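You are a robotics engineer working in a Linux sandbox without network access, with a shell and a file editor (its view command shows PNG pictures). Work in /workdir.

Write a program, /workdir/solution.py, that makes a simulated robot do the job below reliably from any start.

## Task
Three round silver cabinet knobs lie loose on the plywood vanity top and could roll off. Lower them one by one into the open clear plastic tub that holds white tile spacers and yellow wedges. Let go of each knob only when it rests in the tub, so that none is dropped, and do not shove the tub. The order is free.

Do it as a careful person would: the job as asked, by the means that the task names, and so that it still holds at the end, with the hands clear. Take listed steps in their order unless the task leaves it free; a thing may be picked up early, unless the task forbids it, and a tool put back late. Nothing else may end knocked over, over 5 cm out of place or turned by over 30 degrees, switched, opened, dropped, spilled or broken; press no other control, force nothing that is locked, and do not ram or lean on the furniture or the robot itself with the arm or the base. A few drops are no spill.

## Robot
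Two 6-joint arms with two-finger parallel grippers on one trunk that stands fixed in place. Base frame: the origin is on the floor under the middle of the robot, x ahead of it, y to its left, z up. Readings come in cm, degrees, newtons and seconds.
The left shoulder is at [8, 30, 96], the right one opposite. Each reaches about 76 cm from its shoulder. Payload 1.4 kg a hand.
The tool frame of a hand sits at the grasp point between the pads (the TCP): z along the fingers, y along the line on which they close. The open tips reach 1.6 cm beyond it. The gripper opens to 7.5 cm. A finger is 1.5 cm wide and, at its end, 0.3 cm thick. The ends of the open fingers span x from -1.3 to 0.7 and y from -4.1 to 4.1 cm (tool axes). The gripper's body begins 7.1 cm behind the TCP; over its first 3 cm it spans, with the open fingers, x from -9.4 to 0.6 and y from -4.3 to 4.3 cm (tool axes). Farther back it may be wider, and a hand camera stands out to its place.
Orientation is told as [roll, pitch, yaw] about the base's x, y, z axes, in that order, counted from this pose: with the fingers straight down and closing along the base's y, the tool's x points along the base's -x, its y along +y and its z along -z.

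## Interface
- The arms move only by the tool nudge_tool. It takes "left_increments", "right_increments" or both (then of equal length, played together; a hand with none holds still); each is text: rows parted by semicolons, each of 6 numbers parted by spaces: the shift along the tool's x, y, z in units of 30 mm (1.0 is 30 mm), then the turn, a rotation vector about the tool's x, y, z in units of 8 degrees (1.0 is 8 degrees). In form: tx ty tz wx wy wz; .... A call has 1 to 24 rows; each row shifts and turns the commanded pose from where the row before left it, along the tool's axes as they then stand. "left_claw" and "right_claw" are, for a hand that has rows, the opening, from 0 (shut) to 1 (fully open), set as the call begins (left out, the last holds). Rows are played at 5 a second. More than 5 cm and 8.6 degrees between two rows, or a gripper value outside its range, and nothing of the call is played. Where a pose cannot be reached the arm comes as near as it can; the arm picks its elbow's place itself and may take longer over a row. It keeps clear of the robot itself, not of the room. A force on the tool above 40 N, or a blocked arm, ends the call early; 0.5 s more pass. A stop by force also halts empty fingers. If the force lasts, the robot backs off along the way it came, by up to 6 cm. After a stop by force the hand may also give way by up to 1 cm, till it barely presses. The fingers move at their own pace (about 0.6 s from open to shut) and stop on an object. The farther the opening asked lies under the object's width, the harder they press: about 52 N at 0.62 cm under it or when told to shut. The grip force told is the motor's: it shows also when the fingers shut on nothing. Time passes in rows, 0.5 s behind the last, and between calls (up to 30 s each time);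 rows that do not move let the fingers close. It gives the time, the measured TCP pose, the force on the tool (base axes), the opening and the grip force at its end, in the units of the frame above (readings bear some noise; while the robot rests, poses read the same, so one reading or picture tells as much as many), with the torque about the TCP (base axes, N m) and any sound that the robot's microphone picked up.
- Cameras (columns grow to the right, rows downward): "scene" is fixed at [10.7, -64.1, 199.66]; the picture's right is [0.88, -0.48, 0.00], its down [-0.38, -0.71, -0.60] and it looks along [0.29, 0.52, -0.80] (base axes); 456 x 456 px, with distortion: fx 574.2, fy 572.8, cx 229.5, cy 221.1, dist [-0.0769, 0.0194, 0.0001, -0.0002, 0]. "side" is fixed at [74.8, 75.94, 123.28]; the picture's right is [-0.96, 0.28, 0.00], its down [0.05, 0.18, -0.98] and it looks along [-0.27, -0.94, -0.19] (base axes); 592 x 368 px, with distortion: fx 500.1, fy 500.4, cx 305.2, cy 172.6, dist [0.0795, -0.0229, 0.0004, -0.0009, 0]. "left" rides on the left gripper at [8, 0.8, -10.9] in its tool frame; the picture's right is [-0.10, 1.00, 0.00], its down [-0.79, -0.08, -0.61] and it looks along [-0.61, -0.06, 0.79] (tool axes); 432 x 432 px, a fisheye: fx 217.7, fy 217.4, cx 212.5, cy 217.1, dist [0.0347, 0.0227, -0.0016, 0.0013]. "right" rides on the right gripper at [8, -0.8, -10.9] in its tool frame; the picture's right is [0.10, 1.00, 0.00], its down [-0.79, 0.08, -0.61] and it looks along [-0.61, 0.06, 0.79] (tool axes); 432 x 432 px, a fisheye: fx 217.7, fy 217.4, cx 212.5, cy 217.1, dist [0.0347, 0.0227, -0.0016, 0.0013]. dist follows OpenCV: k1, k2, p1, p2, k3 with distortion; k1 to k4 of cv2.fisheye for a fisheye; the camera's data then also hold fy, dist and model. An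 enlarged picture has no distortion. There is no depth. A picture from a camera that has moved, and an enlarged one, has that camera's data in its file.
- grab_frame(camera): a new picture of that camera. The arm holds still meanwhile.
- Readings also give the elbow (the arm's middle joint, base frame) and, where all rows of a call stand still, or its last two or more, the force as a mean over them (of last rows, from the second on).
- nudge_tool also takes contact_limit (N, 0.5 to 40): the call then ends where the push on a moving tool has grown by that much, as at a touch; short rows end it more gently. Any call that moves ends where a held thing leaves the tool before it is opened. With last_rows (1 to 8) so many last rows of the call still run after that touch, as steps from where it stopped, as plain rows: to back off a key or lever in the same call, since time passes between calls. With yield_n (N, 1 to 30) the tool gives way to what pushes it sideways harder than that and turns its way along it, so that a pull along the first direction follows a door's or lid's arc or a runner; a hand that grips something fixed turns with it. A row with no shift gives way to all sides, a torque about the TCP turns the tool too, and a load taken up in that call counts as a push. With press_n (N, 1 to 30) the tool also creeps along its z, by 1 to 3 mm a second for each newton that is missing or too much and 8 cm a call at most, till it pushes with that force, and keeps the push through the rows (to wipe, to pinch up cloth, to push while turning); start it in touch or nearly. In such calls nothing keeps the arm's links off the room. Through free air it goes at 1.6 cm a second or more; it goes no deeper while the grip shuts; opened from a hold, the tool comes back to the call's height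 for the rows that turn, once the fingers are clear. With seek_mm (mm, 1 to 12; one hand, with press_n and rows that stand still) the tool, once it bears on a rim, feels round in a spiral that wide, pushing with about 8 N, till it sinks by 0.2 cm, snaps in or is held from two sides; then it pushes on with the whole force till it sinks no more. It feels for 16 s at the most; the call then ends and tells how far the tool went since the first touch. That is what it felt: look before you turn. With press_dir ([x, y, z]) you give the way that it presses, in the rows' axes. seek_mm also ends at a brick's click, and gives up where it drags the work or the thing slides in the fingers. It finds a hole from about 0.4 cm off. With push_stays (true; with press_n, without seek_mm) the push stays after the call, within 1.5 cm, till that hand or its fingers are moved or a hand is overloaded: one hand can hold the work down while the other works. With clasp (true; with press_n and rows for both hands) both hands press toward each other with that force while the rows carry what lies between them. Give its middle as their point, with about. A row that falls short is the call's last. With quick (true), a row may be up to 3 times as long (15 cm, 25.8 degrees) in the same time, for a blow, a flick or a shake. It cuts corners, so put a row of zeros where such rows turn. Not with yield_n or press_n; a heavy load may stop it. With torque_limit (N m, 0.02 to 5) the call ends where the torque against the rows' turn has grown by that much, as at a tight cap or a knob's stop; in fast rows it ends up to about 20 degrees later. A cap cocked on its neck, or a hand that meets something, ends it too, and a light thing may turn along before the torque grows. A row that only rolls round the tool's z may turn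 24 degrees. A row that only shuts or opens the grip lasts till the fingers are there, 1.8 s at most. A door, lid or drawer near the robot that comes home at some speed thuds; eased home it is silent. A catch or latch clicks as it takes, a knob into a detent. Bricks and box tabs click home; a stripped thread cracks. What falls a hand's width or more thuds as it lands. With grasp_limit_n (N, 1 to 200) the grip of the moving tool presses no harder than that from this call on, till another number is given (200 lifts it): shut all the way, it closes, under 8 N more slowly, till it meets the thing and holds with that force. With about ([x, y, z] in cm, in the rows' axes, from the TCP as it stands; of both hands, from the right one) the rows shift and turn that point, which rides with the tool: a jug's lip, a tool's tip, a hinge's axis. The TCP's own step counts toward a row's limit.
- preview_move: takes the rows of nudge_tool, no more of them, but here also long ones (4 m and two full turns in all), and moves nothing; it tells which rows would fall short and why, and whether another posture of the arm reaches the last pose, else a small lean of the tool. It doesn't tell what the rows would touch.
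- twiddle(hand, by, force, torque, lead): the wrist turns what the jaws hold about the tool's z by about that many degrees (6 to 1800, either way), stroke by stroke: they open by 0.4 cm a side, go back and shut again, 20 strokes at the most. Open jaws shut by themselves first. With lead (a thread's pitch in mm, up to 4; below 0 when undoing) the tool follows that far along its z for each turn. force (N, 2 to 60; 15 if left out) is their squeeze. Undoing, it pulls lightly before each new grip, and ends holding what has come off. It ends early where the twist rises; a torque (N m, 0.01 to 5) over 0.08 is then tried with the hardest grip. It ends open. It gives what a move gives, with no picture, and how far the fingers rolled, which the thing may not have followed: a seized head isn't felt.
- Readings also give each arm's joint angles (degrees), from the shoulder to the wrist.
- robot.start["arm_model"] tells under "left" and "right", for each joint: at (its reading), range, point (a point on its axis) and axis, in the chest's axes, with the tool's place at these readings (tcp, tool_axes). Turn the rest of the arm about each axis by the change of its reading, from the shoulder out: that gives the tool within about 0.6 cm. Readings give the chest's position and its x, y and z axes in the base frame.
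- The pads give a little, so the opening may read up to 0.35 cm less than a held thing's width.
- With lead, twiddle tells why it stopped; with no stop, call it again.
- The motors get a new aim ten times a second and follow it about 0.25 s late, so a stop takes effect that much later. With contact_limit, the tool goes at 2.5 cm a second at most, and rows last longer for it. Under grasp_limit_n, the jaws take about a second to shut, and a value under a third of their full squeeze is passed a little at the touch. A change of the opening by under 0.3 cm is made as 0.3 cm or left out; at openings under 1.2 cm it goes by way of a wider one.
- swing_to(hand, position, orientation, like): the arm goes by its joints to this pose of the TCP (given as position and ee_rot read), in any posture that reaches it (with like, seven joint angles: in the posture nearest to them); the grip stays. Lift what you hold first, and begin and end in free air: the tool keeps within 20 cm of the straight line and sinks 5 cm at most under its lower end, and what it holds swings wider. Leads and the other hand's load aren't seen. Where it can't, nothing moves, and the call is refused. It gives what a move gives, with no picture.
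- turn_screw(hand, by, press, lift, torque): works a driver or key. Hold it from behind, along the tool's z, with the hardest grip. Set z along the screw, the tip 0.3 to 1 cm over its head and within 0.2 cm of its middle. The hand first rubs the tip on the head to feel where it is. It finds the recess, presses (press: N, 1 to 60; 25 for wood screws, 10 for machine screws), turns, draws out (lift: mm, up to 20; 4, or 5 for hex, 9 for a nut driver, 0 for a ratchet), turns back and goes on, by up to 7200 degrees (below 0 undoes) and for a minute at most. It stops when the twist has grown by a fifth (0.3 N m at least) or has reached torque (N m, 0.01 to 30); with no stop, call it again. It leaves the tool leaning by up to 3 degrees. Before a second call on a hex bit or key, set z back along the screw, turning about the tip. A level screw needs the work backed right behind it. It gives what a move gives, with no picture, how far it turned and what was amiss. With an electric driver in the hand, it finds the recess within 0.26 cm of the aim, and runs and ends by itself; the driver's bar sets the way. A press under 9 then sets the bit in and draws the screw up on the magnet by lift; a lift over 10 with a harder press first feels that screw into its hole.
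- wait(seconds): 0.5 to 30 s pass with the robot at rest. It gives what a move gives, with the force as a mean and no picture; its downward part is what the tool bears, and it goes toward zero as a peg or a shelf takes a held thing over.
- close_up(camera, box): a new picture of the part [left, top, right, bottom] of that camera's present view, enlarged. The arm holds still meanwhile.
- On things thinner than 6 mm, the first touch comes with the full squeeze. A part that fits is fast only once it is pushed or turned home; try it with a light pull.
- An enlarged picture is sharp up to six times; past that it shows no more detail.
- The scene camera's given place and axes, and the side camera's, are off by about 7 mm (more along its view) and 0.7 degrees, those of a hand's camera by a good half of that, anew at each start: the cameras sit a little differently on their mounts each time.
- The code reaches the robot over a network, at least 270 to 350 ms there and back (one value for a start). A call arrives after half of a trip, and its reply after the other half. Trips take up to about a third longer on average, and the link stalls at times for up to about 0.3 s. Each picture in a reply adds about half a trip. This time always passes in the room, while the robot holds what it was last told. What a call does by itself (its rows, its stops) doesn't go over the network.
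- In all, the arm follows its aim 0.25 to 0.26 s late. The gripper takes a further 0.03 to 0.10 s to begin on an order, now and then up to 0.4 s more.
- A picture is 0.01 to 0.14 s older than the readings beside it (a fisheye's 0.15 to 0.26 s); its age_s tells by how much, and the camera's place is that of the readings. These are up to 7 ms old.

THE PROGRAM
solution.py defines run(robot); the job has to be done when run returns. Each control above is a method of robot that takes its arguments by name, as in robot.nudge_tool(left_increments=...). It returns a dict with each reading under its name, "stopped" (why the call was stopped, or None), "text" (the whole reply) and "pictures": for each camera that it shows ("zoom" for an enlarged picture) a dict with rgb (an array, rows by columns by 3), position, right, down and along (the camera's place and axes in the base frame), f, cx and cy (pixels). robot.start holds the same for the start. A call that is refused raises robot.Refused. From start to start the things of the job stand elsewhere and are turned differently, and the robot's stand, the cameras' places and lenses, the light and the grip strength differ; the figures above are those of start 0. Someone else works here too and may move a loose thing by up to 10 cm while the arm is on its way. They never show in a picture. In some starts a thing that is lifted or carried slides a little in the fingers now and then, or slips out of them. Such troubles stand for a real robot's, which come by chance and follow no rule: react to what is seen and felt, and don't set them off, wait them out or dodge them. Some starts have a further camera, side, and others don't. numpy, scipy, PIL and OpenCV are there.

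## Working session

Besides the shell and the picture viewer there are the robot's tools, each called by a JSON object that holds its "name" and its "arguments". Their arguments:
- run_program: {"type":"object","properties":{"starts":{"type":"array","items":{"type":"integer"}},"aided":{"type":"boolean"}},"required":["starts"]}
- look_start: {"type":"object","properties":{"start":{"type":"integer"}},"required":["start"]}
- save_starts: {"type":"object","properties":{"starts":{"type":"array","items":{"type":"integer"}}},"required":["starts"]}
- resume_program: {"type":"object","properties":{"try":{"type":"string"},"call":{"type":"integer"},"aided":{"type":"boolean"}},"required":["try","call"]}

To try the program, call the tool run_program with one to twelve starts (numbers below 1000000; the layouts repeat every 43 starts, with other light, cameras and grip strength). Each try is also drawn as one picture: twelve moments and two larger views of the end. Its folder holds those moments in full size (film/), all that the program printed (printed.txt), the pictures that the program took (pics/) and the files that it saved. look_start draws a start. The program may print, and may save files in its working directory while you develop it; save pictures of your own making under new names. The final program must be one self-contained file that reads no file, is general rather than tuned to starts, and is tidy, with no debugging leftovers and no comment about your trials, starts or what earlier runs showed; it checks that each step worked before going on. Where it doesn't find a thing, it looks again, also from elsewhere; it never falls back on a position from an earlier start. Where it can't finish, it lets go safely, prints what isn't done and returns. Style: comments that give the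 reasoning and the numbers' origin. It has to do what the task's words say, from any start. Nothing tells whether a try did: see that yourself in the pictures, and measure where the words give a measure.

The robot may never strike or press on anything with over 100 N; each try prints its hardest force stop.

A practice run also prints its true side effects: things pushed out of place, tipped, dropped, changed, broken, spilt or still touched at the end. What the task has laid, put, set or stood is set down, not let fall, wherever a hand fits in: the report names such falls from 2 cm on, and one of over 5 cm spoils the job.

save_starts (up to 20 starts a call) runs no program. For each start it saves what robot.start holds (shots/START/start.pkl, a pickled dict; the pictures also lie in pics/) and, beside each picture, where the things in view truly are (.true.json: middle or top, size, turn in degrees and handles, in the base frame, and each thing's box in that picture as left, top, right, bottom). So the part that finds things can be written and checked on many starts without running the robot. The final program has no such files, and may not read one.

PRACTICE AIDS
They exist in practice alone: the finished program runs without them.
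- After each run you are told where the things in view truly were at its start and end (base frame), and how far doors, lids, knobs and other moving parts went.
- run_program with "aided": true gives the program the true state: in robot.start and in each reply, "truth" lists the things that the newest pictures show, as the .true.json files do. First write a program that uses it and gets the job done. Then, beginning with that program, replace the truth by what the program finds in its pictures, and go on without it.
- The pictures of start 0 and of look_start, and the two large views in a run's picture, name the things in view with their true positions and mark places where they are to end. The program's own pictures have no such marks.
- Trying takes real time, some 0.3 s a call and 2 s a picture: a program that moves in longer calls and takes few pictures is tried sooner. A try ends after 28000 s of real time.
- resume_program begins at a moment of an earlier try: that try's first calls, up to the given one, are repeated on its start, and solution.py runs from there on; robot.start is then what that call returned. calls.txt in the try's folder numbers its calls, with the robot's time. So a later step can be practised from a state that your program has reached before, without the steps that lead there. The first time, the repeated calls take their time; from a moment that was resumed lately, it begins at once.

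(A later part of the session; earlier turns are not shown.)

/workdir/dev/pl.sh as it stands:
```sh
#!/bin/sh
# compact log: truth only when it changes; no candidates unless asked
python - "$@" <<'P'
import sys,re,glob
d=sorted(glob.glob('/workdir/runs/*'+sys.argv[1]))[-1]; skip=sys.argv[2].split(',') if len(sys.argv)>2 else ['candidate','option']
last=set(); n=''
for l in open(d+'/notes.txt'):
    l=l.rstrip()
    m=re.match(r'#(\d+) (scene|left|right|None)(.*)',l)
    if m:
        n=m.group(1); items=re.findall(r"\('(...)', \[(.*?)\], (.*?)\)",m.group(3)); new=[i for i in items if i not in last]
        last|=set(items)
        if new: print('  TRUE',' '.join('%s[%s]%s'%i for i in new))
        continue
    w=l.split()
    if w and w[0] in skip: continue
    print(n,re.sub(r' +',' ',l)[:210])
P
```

```bash
cd /workdir; dev/pl.sh 010_start1 candidate,via
```

```text
  TRUE cab[56.1, 27.4, 90.8]0 cle[61.5, 0.7, 93.5]-90.0 cab[50.3, -3.7, 90.8]0 cab[47.3, 20.5, 90.8]0
1 #2 TEXT 2.0 None ["left joints allow a turn about the tool's z of: [120.0, -120.0]"]
1 #3 TEXT 4.5 None ["left joints allow a turn about the tool's z of: [120.0, -120.0]"]
1  mount left True [-0.12 0.16 0.45]
4 #5 TEXT 6.7 None ["right joints allow a turn about the tool's z of: [120.0, -120.0]"]
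4 #6 TEXT 9.1 None ["right joints allow a turn about the tool's z of: [120.0, -120.0]"]
4  mount right True [ 0.24 0.06 -0.4 ]
8  box <[ 47.75 -19.25 89.6 ] yaw95 ax[0. 0.]> 0.70
9  tub scene <[60.66 1.45 89.6 ] yaw-90 ax[ 0. -0.]> 0.59
12  ways <[49.48 -2.93 89.6 ] yaw0 ax[0. 0.]> [('left', None, 1.34), ('right', None, 1.56)]
12  ways <[46.58 21.09 89.6 ] yaw0 ax[0. 0.]> [('left', None, 2.05), ('right', None, 1.39)]
12  ways <[55.36 27.93 89.6 ] yaw0 ax[0. 0.]> [('left', None, 2.05), ('right', None, -inf)]
12  task <[49.48 -2.93 89.6 ] yaw0 ax[0. 0.]> left None [0. 0. 2.9] 0 61.67
12  task <[46.58 21.09 89.6 ] yaw0 ax[0. 0.]> left None [-2.25 3. 3.14] 0 63.37
12  task <[55.36 27.93 89.6 ] yaw0 ax[0. 0.]> left None [2.25 3. 3.13] 0 65.37
12 #13 TEXT 16.6 None ["left joints allow a turn about the tool's z of: [120.0, -120.0]"]
12  pick left <[55.13 27.94 89.6 ] h-2 t30.0> 2.50
12 #14 TEXT 19.7 None ["left joints allow a turn about the tool's z of: [120.0, -120.0]"]
15  sight left <[56.04 27.15 89.66] yaw0 ax[0.4 0.7]> 0.55 <[54.95 27.96 95.82] h-2 t29.8>
15  learnt [-0.72 0.71 -0.06] [-0.51 -0.32 0.3 ]
16  sight left <[55.46 27.9 89.54] yaw0 ax[-0.3 0.5]> 0.57 <[54.23 28.66 95.76] h-1 t30.2>
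16  pick left <[55.2 27.95 89.6 ] h-2 t30.0> 2.50
16 #17 TEXT 23.2 None ["left joints allow a turn about the tool's z of: [120.0, -120.0]"]
16 #18 TEXT 24.2 None ["left joints allow a turn about the tool's z of: [120.0, -120.0]"]
16 #19 TEXT 25.2 None ["left joints allow a turn about the tool's z of: [120.0, -120.0]"]
16 #20 TEXT 26.2 None ["left joints allow a turn about the tool's z of: [120.0, -120.0]"]
21  sight left <[55.42 27.91 89.58] yaw0 ax[-0.1 0.2]> 0.56 <[55.2 27.87 93.35] h-2 t30.1>
21 #22 TEXT 28.2 None ["left joints allow a turn about the tool's z of: [120.0, -120.0]"]
23  sight left <[55.47 28. 89.56] yaw0 ax[-0.7 0.2]> 0.52 <[55.26 27.9 91.31] h-2 t30.4>
23 #24 TEXT 30.0 None ["left joints allow a turn about the tool's z of: [120.0, -120.0]"]
23 #25 TEXT 31.0 None ["left joints allow a turn about the tool's z of: [120.0, -120.0]"]
23 #26 TEXT 32.1 None ["left joints allow a turn about the tool's z of: [120.0, -120.0]"]
27  sight left <[55.58 28.13 89.56] yaw0 ax[-0.3 0.4]> 0.43 <[55.27 27.99 89.73] h-2 t30.3>
27  rim [-0.38 0.16 -0.04] [-0.08 -0.15 0.17] [-0.1 0.01 -0.62]
27 #28 TEXT 33.6 None ["left joints allow a turn about the tool's z of: [120.0, -120.0]"]
27 #29 TEXT 34.7 None ["left joints allow a turn about the tool's z of: [120.0, -120.0]"]
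27 #30 TEXT 35.7 None ["left joints allow a turn about the tool's z of: [120.0, -120.0]"]
27 #31 TEXT 36.7 None ["left joints allow a turn about the tool's z of: [120.0, -120.0]"]
27 #32 TEXT 37.7 None ["left joints allow a turn about the tool's z of: [120.0, -120.0]"]
33  sight left <[55.64 28.16 89.57] yaw0 ax[-0.3 0.1]> 0.43 <[55.29 28.03 89.75] h-2 t30.1>
33  rim [-0.4 0.15 -0.02] [-0.12 -0.15 0.18] [ 0.14 0.45 -1.11]
33 #34 TEXT 39.3 None ["left joints allow a turn about the tool's z of: [120.0, -120.0]"]
33 #35 TEXT 40.3 None ["left joints allow a turn about the tool's z of: [120.0, -120.0]"]
33 #36 TEXT 41.4 None ["left joints allow a turn about the tool's z of: [120.0, -120.0]"]
33 #37 TEXT 42.4 None ["left joints allow a turn about the tool's z of: [120.0, -120.0]"]
33 #38 TEXT 43.4 None ["left joints allow a turn about the tool's z of: [120.0, -120.0]"]
39  sight left <[55.64 28.23 89.55] yaw0 ax[ 0. -0.1]> 0.45 <[55.3 28.1 89.76] h-3 t29.6>
39  rim [-0.38 0.14 0.01] [-0.11 -0.14 0.22] [ 0.64 0.82 -1.64]
39 #40 TEXT 45.0 None ["left joints allow a turn about the tool's z of: [120.0, -120.0]"]
39 #41 TEXT 46.0 None ["left joints allow a turn about the tool's z of: [120.0, -120.0]"]
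39 #42 TEXT 47.1 None ["left joints allow a turn about the tool's z of: [120.0, -120.0]"]
43  sight left <[55.69 28.26 89.56] yaw0 ax[-0.3 0. ]> 0.46 <[55.31 28.14 89.79] h-4 t29.6>
43  rim [-0.41 0.13 0.04] [-0.15 -0.13 0.24] [ 0.89 1.06 -2.09]
44  sight left <[55.69 28.26 89.6 ] yaw0 ax[-0.1 -0.1]> 0.45 <[55.3 28.14 89.84] h-4 t29.3>
44  rim [-0.41 0.13 0.05] [-0.15 -0.13 0.24] [ 0.89 1.07 -2.09]
44 >> Setback: the fingers did not get round the knob.
44 #45 TEXT 50.7 None ["left joints allow a turn about the tool's z of: [120.0, -120.0]"]
44 #46 TEXT 51.9 None ["left joints allow a turn about the tool's z of: [120.0, -120.0]"]
44 #47 TEXT 55.0 None ["left joints allow a turn about the tool's z of: [130.0, -120.0]"]
49  box <[ 47.75 -19.25 89.6 ] yaw95 ax[0. 0.]> 0.70
50  tub scene <[60.66 1.46 89.6 ] yaw-90 ax[ 0. -0.]> 0.59
53  ways <[49.48 -2.93 89.6 ] yaw0 ax[0. 0.]> [('left', None, 1.34), ('right', None, 1.56)]
53  ways <[46.58 21.09 89.6 ] yaw0 ax[0. 0.]> [('left', None, 2.05), ('right', None, 1.39)]
53  ways <[55.36 27.93 89.6 ] yaw0 ax[0. 0.]> [('left', None, 2.05), ('right', None, -inf)]
53  task <[49.48 -2.93 89.6 ] yaw0 ax[0. 0.]> left None [0. 0. 2.9] 0 61.67
53  task <[46.58 21.09 89.6 ] yaw0 ax[0. 0.]> left None [-2.25 3. 3.14] 0 63.37
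53  task <[55.36 27.93 89.6 ] yaw0 ax[0. 0.]> left None [2.25 3. 3.13] 1 65.37
53 #54 TEXT 62.4 None ["left joints allow a turn about the tool's z of: [130.0, -120.0]"]
53  pick left <[46.36 21.14 89.6 ] h-12 t30.0> 2.50
53 #55 TEXT 65.7 None ["left joints allow a turn about the tool's z of: [120.0, -120.0]"]
56  sight left <[46.55 21.06 89.73] yaw0 ax[ 0.8 -0.3]> 0.58 <[45.92 21.24 95.53] h-12 t29.6>
56  learnt [-0.75 0.77 0.12] [-1.15 0.67 0.67]
57  sight left <[46.55 21.11 89.62] yaw0 ax[ 0.3 -0.1]> 0.59 <[45.89 21.3 95.4 ] h-13 t30.4>
57  pick left <[46.35 21.15 89.6 ] h-12 t30.0> 2.50
57 #58 TEXT 68.6 None ["left joints allow a turn about the tool's z of: [120.0, -120.0]"]
59  sight left <[46.59 21.05 89.57] yaw0 ax[-0.1 -0. ]> 0.56 <[46.61 21.16 93.14] h-13 t30.6>
59 #60 TEXT 70.5 None ["left joints allow a turn about the tool's z of: [120.0, -120.0]"]
61  sight left <[46.59 21.05 89.61] yaw0 ax[-0.1 0.1]> 0.55 <[46.46 21.18 91.29] h-13 t30.6>
61 #62 TEXT 72.3 None ["left joints allow a turn about the tool's z of: [120.0, -120.0]"]
61 #63 TEXT 73.3 None ["left joints allow a turn about the tool's z of: [120.0, -120.0]"]
61 #64 TEXT 74.3 None ["left joints allow a turn about the tool's z of: [120.0, -120.0]"]
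61 #65 TEXT 75.3 None ["left joints allow a turn about the tool's z of: [120.0, -120.0]"]
66  sight left <[46.67 21.09 89.59] yaw0 ax[-0.3 -0.2]> 0.46 <[46.43 21.02 89.74] h-13 t30.5>
66  rim [-0.31 0.12 -0.11] [-0.01 -0.12 0.15] [-0.17 0.06 -0.57]
66 #67 TEXT 77.1 None ["left joints allow a turn about the tool's z of: [120.0, -120.0]"]
68  sight left <[46.73 21.15 89.58] yaw0 ax[-0. 0.3]> 0.45 <[46.47 21.1 89.74] h-13 t30.3>
68  rim [-0.32 0.11 -0.09] [-0.03 -0.1 0.16] [-0.2 0.08 -0.68]
68 #69 TEXT 78.7 None ["left joints allow a turn about the tool's z of: [120.0, -120.0]"]
70  sight left <[46.72 21.22 89.6 ] yaw0 ax[-0. -0.3]> 0.45 <[46.47 21.16 89.77] h-13 t30.2>
70  rim [-0.32 0.11 -0.08] [-0.03 -0.11 0.17] [-0.18 0.1 -0.82]
70 #71 TEXT 80.3 None ["left joints allow a turn about the tool's z of: [120.0, -120.0]"]
72  sight left <[46.73 21.23 89.58] yaw0 ax[-0.1 -0.1]> 0.45 <[46.47 21.17 89.75] h-13 t30.3>
72  rim [-0.32 0.12 -0.08] [-0.03 -0.11 0.17] [-0.16 0.18 -0.94]
72 #73 TEXT 81.9 None ["left joints allow a turn about the tool's z of: [120.0, -120.0]"]
72 #74 TEXT 82.9 None ["left joints allow a turn about the tool's z of: [120.0, -120.0]"]
75  sight left <[46.76 21.28 89.6 ] yaw0 ax[-0.1 0.1]> 0.45 <[46.51 21.21 89.75] h-13 t30.5>
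75  rim [-0.32 0.11 -0.09] [-0.03 -0.11 0.16] [-0.15 0.29 -1.16]
75 #76 TEXT 86.1 None ["left joints allow a turn about the tool's z of: [120.0, -120.0]"]
75  shut 2.86
75 #77 TEXT 87.5 None ["left joints allow a turn about the tool's z of: [120.0, -120.0]"]
75 #78 TEXT 89.0 None ["left joints allow a turn about the tool's z of: [120.0, -120.0]"]
  TRUE cab[47.5, 20.6, 92.9]0
79  held [-0.26 -0.02 -0.13] 0.28 0.47 2.86
79  ways <[49.48 -2.93 89.6 ] yaw0 ax[0. 0.]> [('left', None, 1.34), ('right', None, 1.56)]
79  ways <[55.36 27.93 89.6 ] yaw0 ax[0. 0.]> [('left', None, 2.05), ('right', None, -inf)]
79  drop [1.5 2.25 2.66] <[62.87 -0.01 92.38] h-8 t52.0> <[ 62.87 -0.01 100.97] h-8 t57.0> 1.51
79 #80 TEXT 94.5 None ["left joints allow a turn about the tool's z of: [130.0, -100.0]"]
79 #81 TEXT 95.7 None ["left joints allow a turn about the tool's z of: [130.0, -100.0]"]
79 #82 TEXT 98.2 None ["left joints allow a turn about the tool's z of: [130.0, -100.0]"]
  TRUE cab[62.8, -1.1, 102.0]26
83  held [-0.24 -0.02 -0.15] 0.23 0.40 2.86
84  tub sight <[60.82 1.18 89.84] yaw-88 ax[0.8 1.1]> 0.72 <[60.66 1.45 89.6 ] yaw-90 ax[ 0. -0.]> <[ 62.67 -0.29 101.38] h-8 t57.3>
84  learnt [-1.04 0.87 -0.06] [-1.52 0.46 1.4 ]
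84  drop [1.5 2.25 2.66] <[62.94 0.06 92.38] h-8 t52.0> <[ 62.94 0.06 100.98] h-8 t59.5> 1.48
84 #85 TEXT 100.6 None ["left joints allow a turn about the tool's z of: [130.0, -100.0]"]
84 #86 TEXT 101.8 None ["left joints allow a turn about the tool's z of: [130.0, -100.0]"]
  TRUE cab[63.6, -0.8, 101.0]26
87  tub sight <[60.69 1.43 89.59] yaw-88 ax[0.1 0.3]> 0.68 <[60.66 1.45 89.6 ] yaw-88 ax[ 0. -0.]> <[ 63.12 0.11 100.1 ] h-8 t57.5>
87  learnt [-1.09 0.85 -0.06] [-1.67 0.38 1.65]
87 #88 TEXT 104.3 None ["left joints allow a turn about the tool's z of: [130.0, -100.0]"]
  TRUE cab[63.4, -0.7, 95.9]23
89  tub sight <[60.63 1.44 89.7 ] yaw-88 ax[0.4 0.1]> 0.62 <[60.66 1.45 89.6 ] yaw-88 ax[ 0. -0.]> <[62.83 0.16 95.13] h-8 t54.1>
89  learnt [-1.09 0.86 -0.14] [-1.72 0.09 1.72]
89 #90 TEXT 106.3 None ["left joints allow a turn about the tool's z of: [130.0, -100.0]"]
  TRUE cab[63.7, -0.7, 95.2]21
91  held [-0.24 -0.02 -0.15] 0.22 0.37 2.86
91 #92 TEXT 107.9 None ["left joints allow a turn about the tool's z of: [130.0, -100.0]"]
93  held [-0.24 -0.02 -0.14] 0.08 0.37 2.86
93  lower [0.11 0.06 1.85] [ 0.16 0.02 -0.39] 1.39 0.14
93 #94 TEXT 109.6 None ["left joints allow a turn about the tool's z of: [130.0, -100.0]"]
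  TRUE cab[63.6, -0.7, 94.8]20
95  held [-0.25 -0.02 -0.14] 0.30 0.37 2.86
95  lower [0.05 0.05 1.49] [ 0.16 -0. -0.28] 1.03 0.11
95 #96 TEXT 111.3 None ["left joints allow a turn about the tool's z of: [130.0, -100.0]"]
  TRUE cab[63.7, -0.7, 94.5]20
97  held [-0.24 -0.02 -0.15] 0.06 0.32 2.86
97  lower [ 0.08 -0.02 1.18] [ 0.11 0.05 -0.22] 0.72 0.09
97 #98 TEXT 112.9 None ["left joints allow a turn about the tool's z of: [130.0, -100.0]"]
  TRUE cab[63.8, -0.7, 93.7]19
99  held [-0.23 -0.02 -0.17] 0.73 0.29 2.86
99  lower [ 0.11 -0.1 0.43] [0.04 0.14 0.28] -0.03 0.09
99 #100 TEXT 114.5 None ["left joints allow a turn about the tool's z of: [130.0, -100.0]"]
  TRUE cab[63.8, -0.8, 93.7]20
101  held [-0.24 -0.02 -0.16] 0.67 0.30 2.86
101  lower [ 0.18 -0.13 0.45] [-0.09 0.22 0.01] -0.02 0.09
101 #102 TEXT 116.2 None ["left joints allow a turn about the tool's z of: [130.0, -100.0]"]
103  held [-0.24 -0.02 -0.16] 0.75 0.30 2.86
103  lower [ 0.18 -0.11 0.41] [-0.18 0.27 -0.2 ] -0.04 0.70
103 #104 TEXT 117.8 None ["left joints allow a turn about the tool's z of: [130.0, -100.0]"]
  TRUE cab[63.8, -0.8, 93.7]21
105  held [-0.23 -0.02 -0.17] 0.24 0.30 2.86
105  lower [ 0.2 -0.09 0.42] [-0.29 0.3 -0.46] -0.03 0.93
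105 #106 TEXT 119.5 None ["left joints allow a turn about the tool's z of: [130.0, -100.0]"]
107  held [-0.23 -0.02 -0.16] 0.13 0.30 2.86
107  lower [ 0.19 -0.1 0.43] [-0.39 0.35 -0.72] -0.03 1.05
107 #108 TEXT 121.5 None ["left joints allow a turn about the tool's z of: [130.0, -100.0]"]
107 #109 TEXT 124.3 None ["left joints allow a turn about the tool's z of: [130.0, -100.0]"]
107 #110 TEXT 125.6 None ["left joints allow a turn about the tool's z of: [130.0, -100.0]"]
107 #111 TEXT 127.1 None ["left joints allow a turn about the tool's z of: [130.0, -100.0]"]
107 #112 TEXT 128.5 None ["left joints allow a turn about the tool's z of: [130.0, -100.0]"]
107 #113 TEXT 129.9 None ["left joints allow a turn about the tool's z of: [130.0, -100.0]"]
107 #114 TEXT 131.3 None ["left joints allow a turn about the tool's z of: [130.0, -100.0]"]
  TRUE cab[65.1, -1.7, 92.9]18
115  stowed <[63.28 -0.08 92.72] yaw5 ax[-20.7 3.1]> <[64.16 -1.03 91.85] yaw0 ax[ 0.9 -3.1]> 0.27
116  look 0
116 #117 TEXT 137.6 None ["left joints allow a turn about the tool's z of: [130.0, -120.0]"]
119  box <[ 47.75 -19.25 89.6 ] yaw95 ax[0. 0.]> 0.70
120  tub scene <[60.67 1.39 89.6 ] yaw-90 ax[ 0. -0.]> 0.38
122  ways <[49.48 -2.93 89.6 ] yaw0 ax[0. 0.]> [('left', None, 0.94), ('right', None, 1.04)]
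122  ways <[55.36 27.93 89.6 ] yaw0 ax[0. 0.]> [('left', None, 1.01), ('right', None, -inf)]
122  task <[49.48 -2.93 89.6 ] yaw0 ax[0. 0.]> right None [-2.25 3. 3.14] 0 66.78
122  task <[55.36 27.93 89.6 ] yaw0 ax[0. 0.]> left None [-0.75 -0.75 3.02] 1 60.65
122 #123 TEXT 144.1 None ["right joints allow a turn about the tool's z of: [120.0, -120.0]"]
122  pick right <[49.45 -2.94 89.6 ] h9 t42.5> 2.01
122 #124 TEXT 147.8 None ["right joints allow a turn about the tool's z of: [100.0, -140.0]"]
122 #125 TEXT 150.1 None ["right joints allow a turn about the tool's z of: [100.0, -140.0]"]
126  sight right <[49.63 -2.26 89.9 ] yaw-0 ax[-0.8 -3.1]> 0.54 <[49.03 -2.84 96.04] h9 t42.4>
126  learnt [-0.79 0.31 -0.28] [ 1.75 1.02 -1.6 ]
127  sight right <[49.54 -2.91 89.57] yaw-0 ax[-0.5 -1. ]> 0.55 <[48.95 -3.25 95.76] h7 t41.5>
127  pick right <[49.46 -3. 89.6 ] h9 t42.5> 2.01
127 #128 TEXT 153.4 None ["right joints allow a turn about the tool's z of: [100.0, -140.0]"]
127 #129 TEXT 154.4 None ["right joints allow a turn about the tool's z of: [100.0, -140.0]"]
127 #130 TEXT 155.4 None ["right joints allow a turn about the tool's z of: [100.0, -140.0]"]
127 #131 TEXT 156.4 None ["right joints allow a turn about the tool's z of: [100.0, -140.0]"]
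127 #132 TEXT 157.5 None ["right joints allow a turn about the tool's z of: [100.0, -140.0]"]
127 #133 TEXT 158.5 None ["right joints allow a turn about the tool's z of: [100.0, -140.0]"]
134  sight right <[49.52 -2.91 89.73] yaw-0 ax[ 0. -0.3]> 0.47 <[49.35 -3.18 92.75] h9 t41.5>
134 #135 TEXT 160.3 None ["right joints allow a turn about the tool's z of: [100.0, -140.0]"]
136  sight right <[49.41 -2.75 89.55] yaw-0 ax[-0. -0.1]> 0.51 <[49.73 -2.73 92.51] h10 t42.9>
136 #137 TEXT 162.3 None ["right joints allow a turn about the tool's z of: [100.0, -140.0]"]
136 #138 TEXT 163.5 None ["right joints allow a turn about the tool's z of: [100.0, -140.0]"]
136 #139 TEXT 164.6 None ["right joints allow a turn about the tool's z of: [90.0, -140.0]"]
140  sight right <[49.46 -2.69 89.58] yaw-0 ax[-0.2 0.1]> 0.47 <[49.43 -2.81 89.76] h10 t42.9>
140  rim [-0.18 0.11 -0.13] [ 0. -0.11 0.18] [-0.17 0.16 -0.99]
140 #141 TEXT 167.6 None ["right joints allow a turn about the tool's z of: [90.0, -140.0]"]
140  shut 3.05
140 #142 TEXT 169.0 None ["right joints allow a turn about the tool's z of: [90.0, -140.0]"]
140 #143 TEXT 170.4 None ["right joints allow a turn about the tool's z of: [90.0, -140.0]"]
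  TRUE cab[50.2, -3.7, 92.5]2
144  held [ 0.05 -0.01 -0.25] 2.18 0.40 2.94
144  ways <[55.36 27.93 89.6 ] yaw0 ax[0. 0.]> [('left', None, 1.01), ('right', None, -inf)]
144  drop [-0.75 -0.75 3.02] <[60.1 2.19 92.88] h-0 t46.0> <[ 60.1 2.19 100.74] h-0 t56.0> 0.74
144 #145 TEXT 175.0 None ["right joints allow a turn about the tool's z of: [100.0, -140.0]"]
144 #146 TEXT 176.2 None ["right joints allow a turn about the tool's z of: [100.0, -140.0]"]
144 #147 TEXT 178.2 None ["right joints allow a turn about the tool's z of: [90.0, -140.0]"]
  TRUE cab[60.3, 1.0, 101.4]12
148  held [ 0.06 -0.02 -0.26] 0.36 0.28 2.94
149  tub sight <[60.68 1.81 89.77] yaw-92 ax[-1. -1.4]> 0.48 <[60.66 1.45 89.6 ] yaw-88 ax[ 0. -0.]> <[ 59.72 1.94 100.75] h0 t55.3>
149  learnt [-0.66 0.17 -0.45] [ 3.11 2.61 -3.16]
149  drop [-0.75 -0.75 3.02] <[60.16 2.25 92.88] h-0 t46.0> <[ 60.16 2.25 100.74] h-0 t53.5> 0.75
149 #150 TEXT 180.6 None ["right joints allow a turn about the tool's z of: [90.0, -10.0]"]
149 #151 TEXT 181.7 None ["right joints allow a turn about the tool's z of: [90.0, -30.0]"]
149 #152 TEXT 183.1 None ["right joints allow a turn about the tool's z of: [90.0, 0.0]"]
  TRUE cab[60.4, 1.8, 100.2]9
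153  tub sight <[60.97 1.26 89.61] yaw-92 ax[-0.2 -0.3]> 0.48 <[60.66 1.45 89.6 ] yaw-92 ax[ 0. -0.]> <[60.23 2.5 99.41] h0 t50.7>
153  learnt [-0.93 0.41 -0.47] [ 3.27 2.8 -3.36]
153 #154 TEXT 185.4 None ["right joints allow a turn about the tool's z of: [90.0, -140.0]"]
  TRUE cab[60.6, 1.4, 95.6]6
155  tub sight <[60.7 1.47 89.66] yaw-92 ax[0.7 0.2]> 0.41 <[60.66 1.45 89.6 ] yaw-92 ax[ 0. -0.]> <[60.05 2.28 94.74] h-0 t47.5>
155  learnt [-1.01 0.38 -0.53] [ 3.16 2.26 -3.25]
155 #156 TEXT 187.1 None ["right joints allow a turn about the tool's z of: [90.0, 0.0]"]
  TRUE cab[60.7, 1.3, 95.8]4
157  held [ 0.15 -0.02 -0.38] 1.56 0.32 2.94
157 #158 TEXT 188.8 None ["right joints allow a turn about the tool's z of: [90.0, 0.0]"]
  TRUE cab[60.9, 1.3, 96.0]5
159  held [ 0.09 -0.01 -0.3 ] 0.30 0.40 2.94
159  lower [0.13 0.07 2.21] [ 0.2 -0.25 -0.49] 2.12 0.22
159 #160 TEXT 190.4 None ["right joints allow a turn about the tool's z of: [90.0, -10.0]"]
  TRUE cab[60.7, 1.2, 94.1]3
161  held [ 0.09 -0.02 -0.29] 0.07 0.40 2.94
161  lower [-0.13 -0.12 0.36] [ 0.4 -0.09 1.11] 0.32 0.41
161 #162 TEXT 192.1 None ["right joints allow a turn about the tool's z of: [90.0, -10.0]"]
  TRUE cab[60.7, 1.2, 94.0]3
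163  held [ 0.09 -0.02 -0.29] 0.03 0.40 2.94
163  lower [-0.1 -0.09 0.24] [ 0.43 -0.06 0.98] 0.19 0.44
163 #164 TEXT 193.9 None ["right joints allow a turn about the tool's z of: [90.0, -10.0]"]
  TRUE cab[60.9, 1.3, 94.1]3 cab[65.1, -1.7, 92.9]17
165  held [ 0.09 -0.02 -0.29] 0.04 0.40 2.94
165  lower [0.02 0.04 0.33] [ 0.36 -0.14 0.64] 0.27 0.43
165 #166 TEXT 195.6 None ["right joints allow a turn about the tool's z of: [90.0, -20.0]"]
  TRUE cab[61.0, 1.4, 93.8]4 cab[65.2, -1.7, 92.9]22
167  held [ 0.1 -0.02 -0.31] 0.07 0.39 2.94
167  lower [0.18 0.09 0.02] [ 0.19 -0.21 0.7 ] -0.05 0.41
167 #168 TEXT 197.3 None ["right joints allow a turn about the tool's z of: [90.0, -20.0]"]
  TRUE cab[61.1, 1.4, 93.8]4
169  held [ 0.11 -0.02 -0.31] 0.12 0.40 2.94
169  lower [ 0.21 0.1 -0.01] [ 0.07 -0.27 0.48] -0.09 0.35
169 #170 TEXT 198.9 None ["right joints allow a turn about the tool's z of: [90.0, -150.0]"]
171  held [ 0.12 -0.02 -0.32] 0.16 0.39 2.94
171  lower [ 0.2 0.07 -0.01] [-0.03 -0.29 0.23] -0.09 0.26
171 #172 TEXT 200.6 None ["right joints allow a turn about the tool's z of: [90.0, -150.0]"]
  TRUE cab[61.0, 1.4, 93.8]5
173  held [ 0.11 -0.02 -0.31] 0.18 0.39 2.94
173  lower [ 0.16 0.08 -0.04] [-0.08 -0.34 0.01] -0.13 0.19
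173 #174 TEXT 202.2 None ["right joints allow a turn about the tool's z of: [90.0, -150.0]"]
175  held [ 0.11 -0.02 -0.32] 0.15 0.39 2.94
175  lower [ 0.18 0.07 -0.05] [-0.18 -0.36 -0.23] -0.15 0.17
175 #176 TEXT 204.3 None ["right joints allow a turn about the tool's z of: [90.0, -150.0]"]
175 #177 TEXT 206.7 None ["right joints allow a turn about the tool's z of: [90.0, -140.0]"]
175 #178 TEXT 208.1 None ["right joints allow a turn about the tool's z of: [90.0, -20.0]"]
175 #179 TEXT 209.5 None ["right joints allow a turn about the tool's z of: [90.0, -140.0]"]
175 #180 TEXT 210.7 None ["right joints allow a turn about the tool's z of: [90.0, -30.0]"]
  TRUE cab[61.6, 1.7, 93.4]7 cab[65.3, -1.8, 93.0]25
181  stowed <[60.05 2.31 92.57] yaw-9 ax[-3.1 -2.6]> <[60.14 2.56 92.23] yaw-0 ax[1.1 5.9]> 0.55
182  look 0
182 #183 TEXT 214.8 None ["right joints allow a turn about the tool's z of: [90.0, -150.0]"]
182 #184 TEXT 218.6 None ["right joints allow a turn about the tool's z of: [120.0, -120.0]"]
186  box <[ 47.75 -19.25 89.6 ] yaw95 ax[0. 0.]> 0.70
187  tub scene <[60.66 1.46 89.6 ] yaw-90 ax[ 0. -0.]> 0.37
188  ways <[55.36 27.93 89.6 ] yaw0 ax[0. 0.]> [('left', None, 0.6), ('right', None, -inf), ('left', 6, 0.36), ('right', 0, -inf)]
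188  task <[55.36 27.93 89.6 ] yaw0 ax[0. 0.]> left None [-3. 3. 3.23] 1 63.20
188 #189 TEXT 224.9 None ["left joints allow a turn about the tool's z of: [130.0, -120.0]"]
188  pick left <[55.13 27.94 89.6 ] h-2 t30.0> 2.50
188 #190 TEXT 228.0 None ["left joints allow a turn about the tool's z of: [120.0, -120.0]"]
191  sight left <[55.15 28.2 89.37] yaw0 ax[-0.5 -0.8]> 0.56 <[54.66 27.99 95.62] h-3 t29.9>
191  learnt [-0.83 0.66 0.09] [-1.13 0.51 1.37]
192  sight left <[55.34 27.93 89.6 ] yaw-0 ax[-0.1 -0.3]> 0.57 <[54.92 27.79 95.86] h-4 t29.5>
192  pick left <[55.1 27.91 89.6 ] h-2 t30.0> 2.50
192 #193 TEXT 231.1 None ["left joints allow a turn about the tool's z of: [120.0, -120.0]"]
192 #194 TEXT 232.1 None ["left joints allow a turn about the tool's z of: [120.0, -120.0]"]
192 #195 TEXT 233.3 None ["left joints allow a turn about the tool's z of: [120.0, -120.0]"]
192 #196 TEXT 234.6 None ["left joints allow a turn about the tool's z of: [120.0, -120.0]"]
197  sight left <[55.33 27.9 89.68] yaw0 ax[ 0.1 -0.3]> 0.54 <[55.09 27.87 93.03] h-3 t29.4>
197 #198 TEXT 236.6 None ["left joints allow a turn about the tool's z of: [120.0, -120.0]"]
199  sight left <[55.39 27.91 89.55] yaw0 ax[-0.3 -0. ]> 0.54 <[55.16 27.89 91.38] h-3 t29.9>
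199 #200 TEXT 238.4 None ["left joints allow a turn about the tool's z of: [120.0, -120.0]"]
199 #201 TEXT 239.4 None ["left joints allow a turn about the tool's z of: [120.0, -120.0]"]
202  sight left <[55.47 27.92 89.56] yaw0 ax[-0.1 0.1]> 0.44 <[55.19 27.92 89.75] h-3 t30.2>
202  rim [-0.35 0.02 -0.04] [-0.05 -0.02 0.19] [-0.04 0.1 -0.31]
202 #203 TEXT 241.0 None ["left joints allow a turn about the tool's z of: [120.0, -120.0]"]
202 #204 TEXT 242.0 None ["left joints allow a turn about the tool's z of: [120.0, -120.0]"]
202 #205 TEXT 243.0 None ["left joints allow a turn about the tool's z of: [120.0, -120.0]"]
206  sight left <[55.53 27.9 89.55] yaw0 ax[-0.2 0.1]> 0.45 <[55.2 27.9 89.75] h-3 t30.1>
206  rim [-0.38 0.01 -0.01] [-0.09 -0.01 0.2 ] [ 0.11 0.2 -0.67]
206 #207 TEXT 244.6 None ["left joints allow a turn about the tool's z of: [120.0, -120.0]"]
206 #208 TEXT 245.7 None ["left joints allow a turn about the tool's z of: [120.0, -120.0]"]
206 #209 TEXT 246.7 None ["left joints allow a turn about the tool's z of: [120.0, -120.0]"]
206 #210 TEXT 247.7 None ["left joints allow a turn about the tool's z of: [120.0, -120.0]"]
206 #211 TEXT 248.7 None ["left joints allow a turn about the tool's z of: [120.0, -120.0]"]
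212  sight left <[55.54 27.95 89.56] yaw0 ax[-0.1 0.1]> 0.44 <[55.2 27.95 89.77] h-3 t29.9>
212  rim [-0.39 0.01 0. ] [-0.11 -0. 0.21] [ 0.52 0.12 -1.3 ]
212 #213 TEXT 250.3 None ["left joints allow a turn about the tool's z of: [120.0, -120.0]"]
212 #214 TEXT 251.3 None ["left joints allow a turn about the tool's z of: [120.0, -120.0]"]
212 #215 TEXT 252.3 None ["left joints allow a turn about the tool's z of: [120.0, -120.0]"]
212 #216 TEXT 253.4 None ["left joints allow a turn about the tool's z of: [120.0, -120.0]"]
212 #217 TEXT 254.4 None ["left joints allow a turn about the tool's z of: [120.0, -120.0]"]
218  sight left <[55.57 27.94 89.56] yaw0 ax[-0.1 -0. ]> 0.45 <[55.24 27.94 89.76] h-2 t29.6>
218  rim [-0.39 0.01 -0.01] [-0.1 -0.01 0.2 ] [ 0.87 0.13 -1.92]
218 #219 TEXT 256.0 None ["left joints allow a turn about the tool's z of: [120.0, -120.0]"]
218 #220 TEXT 257.0 None ["left joints allow a turn about the tool's z of: [120.0, -120.0]"]
221  sight left <[55.6 27.93 89.55] yaw0 ax[-0.3 -0. ]> 0.46 <[55.25 27.94 89.75] h-2 t29.2>
221  rim [-0.4 0.01 -0. ] [-0.12 -0. 0.21] [ 1.03 0.1 -2.15]
221 #222 TEXT 260.0 None ["left joints allow a turn about the tool's z of: [120.0, -120.0]"]
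221  shut 3.02
221 #223 TEXT 261.6 None ["left joints allow a turn about the tool's z of: [120.0, -120.0]"]
221 #224 TEXT 263.0 None ["left joints allow a turn about the tool's z of: [120.0, -120.0]"]
  TRUE cab[57.0, 27.3, 92.7]0
225  held [-0.02 -0.03 -0.32] 0.57 0.47 3.02
225  drop [-2.25 3. 3.14] <[63.98 3.69 92.94] h12 t55.0> <[ 63.98 3.69 101.11] h12 t62.5> 0.53
225 #226 TEXT 267.7 None ["left joints allow a turn about the tool's z of: [120.0, -120.0]"]
225 #227 TEXT 269.1 None ["left joints allow a turn about the tool's z of: [120.0, -120.0]"]
225 #228 TEXT 270.3 None ["left joints allow a turn about the tool's z of: [120.0, -120.0]"]
225 #229 TEXT 271.5 None ["left joints allow a turn about the tool's z of: [120.0, -120.0]"]
225 #230 TEXT 274.9 None ["left joints allow a turn about the tool's z of: [0.0, -90.0]"]
  TRUE cab[64.1, 2.5, 102.7]31
231  held [ 0.02 -0.03 -0.36] 0.02 0.36 3.02
232  tub sight <[60.59 1.35 89.79] yaw-86 ax[-2.4 -1.7]> 0.44 <[60.66 1.45 89.6 ] yaw-92 ax[ 0. -0.]> <[ 63.79 3.43 101.88] h12 t62.8>
232  learnt [-0.62 1.25 -0.5 ] [-1.31 2.21 0.82]
232  drop [-2.25 3. 3.14] <[63.78 4.01 92.95] h12 t55.0> <[ 63.78 4.01 101.12] h12 t62.5> 0.71
232 #233 TEXT 277.6 None ["left joints allow a turn about the tool's z of: [40.0, -90.0]"]
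232 #234 TEXT 278.8 None ["left joints allow a turn about the tool's z of: [20.0, -90.0]"]
  TRUE cab[63.5, 2.8, 101.0]30
235  tub sight <[60.78 1.57 89.54] yaw-86 ax[-0.2 -0.7]> 0.40 <[60.66 1.45 89.6 ] yaw-86 ax[ 0. -0.]> <[63.76 4.22 99.84] h12 t59.8>
235  learnt [-0.71 1.24 -0.47] [-1.07 2.49 0.38]
235 #236 TEXT 281.6 None ["left joints allow a turn about the tool's z of: [140.0, -90.0]"]
  TRUE cab[63.6, 2.6, 97.2]28
237  tub sight <[60.98 1.69 89.5 ] yaw-86 ax[0.9 0.5]> 0.38 <[60.66 1.45 89.6 ] yaw-86 ax[ 0. -0.]> <[63.73 4.07 96.05] h13 t57.6>
237  learnt [-1.11 0.95 -0.31] [-1.2 1.68 0.6 ]
237 #238 TEXT 283.8 None ["left joints allow a turn about the tool's z of: [10.0, -90.0]"]
  TRUE cab[64.0, 2.4, 95.7]25
239  held [ 0.03 -0.03 -0.35] 0.31 0.36 3.02
239 #240 TEXT 285.4 None ["left joints allow a turn about the tool's z of: [20.0, -90.0]"]
  TRUE cab[63.9, 2.5, 94.8]24
241  held [ 0.05 -0.03 -0.38] 0.15 0.31 3.02
241  lower [-0.2 -0.25 0.82] [0.38 0.27 0.44] 0.32 0.14
241 #242 TEXT 287.1 None ["left joints allow a turn about the tool's z of: [20.0, -90.0]"]
  TRUE cab[64.0, 2.8, 94.4]24 cab[65.3, -1.8, 93.0]27
243  held [ 0.02 -0.04 -0.35] 0.16 0.34 3.02
243  lower [-0.04 -0.04 0.39] [0.32 0.19 0.62] -0.11 0.24
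243 #244 TEXT 288.7 None ["left joints allow a turn about the tool's z of: [20.0, -90.0]"]
  TRUE cab[64.1, 2.7, 94.0]24 cab[65.3, -1.9, 93.0]29
245  held [-0.09 -0.04 -0.2 ] 0.18 0.28 3.02
245  lower [-0.01 -0.06 0.1 ] [0.31 0.22 0.66] -0.40 0.24
245 #246 TEXT 290.3 None ["left joints allow a turn about the tool's z of: [20.0, -90.0]"]
  TRUE cab[64.2, 2.7, 94.0]22 cab[65.4, -1.9, 93.0]29
247  held [-0.13 -0.06 -0.15] 0.23 0.25 3.02
247  lower [ 0.08 -0.14 0.06] [0.22 0.34 0.45] -0.45 0.24
247 #248 TEXT 292.0 None ["left joints allow a turn about the tool's z of: [30.0, -90.0]"]
249  held [ 0.4 -0.03 -0.8 ] 0.49 0.25 3.02
249  lower [ 0.1 -0.13 0.05] [0.16 0.4 0.21] -0.47 0.24
249 #250 TEXT 293.6 None ["left joints allow a turn about the tool's z of: [150.0, -90.0]"]
  TRUE cab[64.3, 2.7, 94.0]18 cab[65.4, -1.9, 93.0]30
251  held [ 0.82 -0.48 -1.14] 13.49 0.28 3.02
251  lower [ 0.16 -0.1 -0.01] [0.05 0.43 0.02] -0.53 0.24
251 #252 TEXT 295.2 None ["left joints allow a turn about the tool's z of: [150.0, -90.0]"]
  TRUE cab[64.3, 2.7, 93.9]17
253  held [ 0.74 -0.44 -1.15] 13.67 0.31 3.02
253  lower [ 0.19 -0.13 -0.04] [-0.05 0.51 -0.2 ] -0.43 13.57
253 #254 TEXT 297.2 None ["left joints allow a turn about the tool's z of: [150.0, -90.0]"]
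253 #255 TEXT 299.6 None ["left joints allow a turn about the tool's z of: [140.0, -90.0]"]
  TRUE cab[64.4, 2.6, 93.7]7
256  stowed <[62.79 3.17 92.56] yaw15 ax[-10.4 -1.2]> <[63.35 3.28 92.5 ] yaw0 ax[-0.7 -3.3]> 0.35
257  look 0
257 #258 TEXT 302.5 None ["left joints allow a turn about the tool's z of: [10.0, -90.0]"]
257 #259 TEXT 307.0 None ["left joints allow a turn about the tool's z of: [130.0, -120.0]"]
261  box <[ 47.75 -19.25 89.6 ] yaw95 ax[0. 0.]> 0.70
262  tub scene <[60.66 1.42 89.6 ] yaw-90 ax[ 0. -0.]> 0.36
263 >> 3 of 3 knobs were set down in the tub.
```

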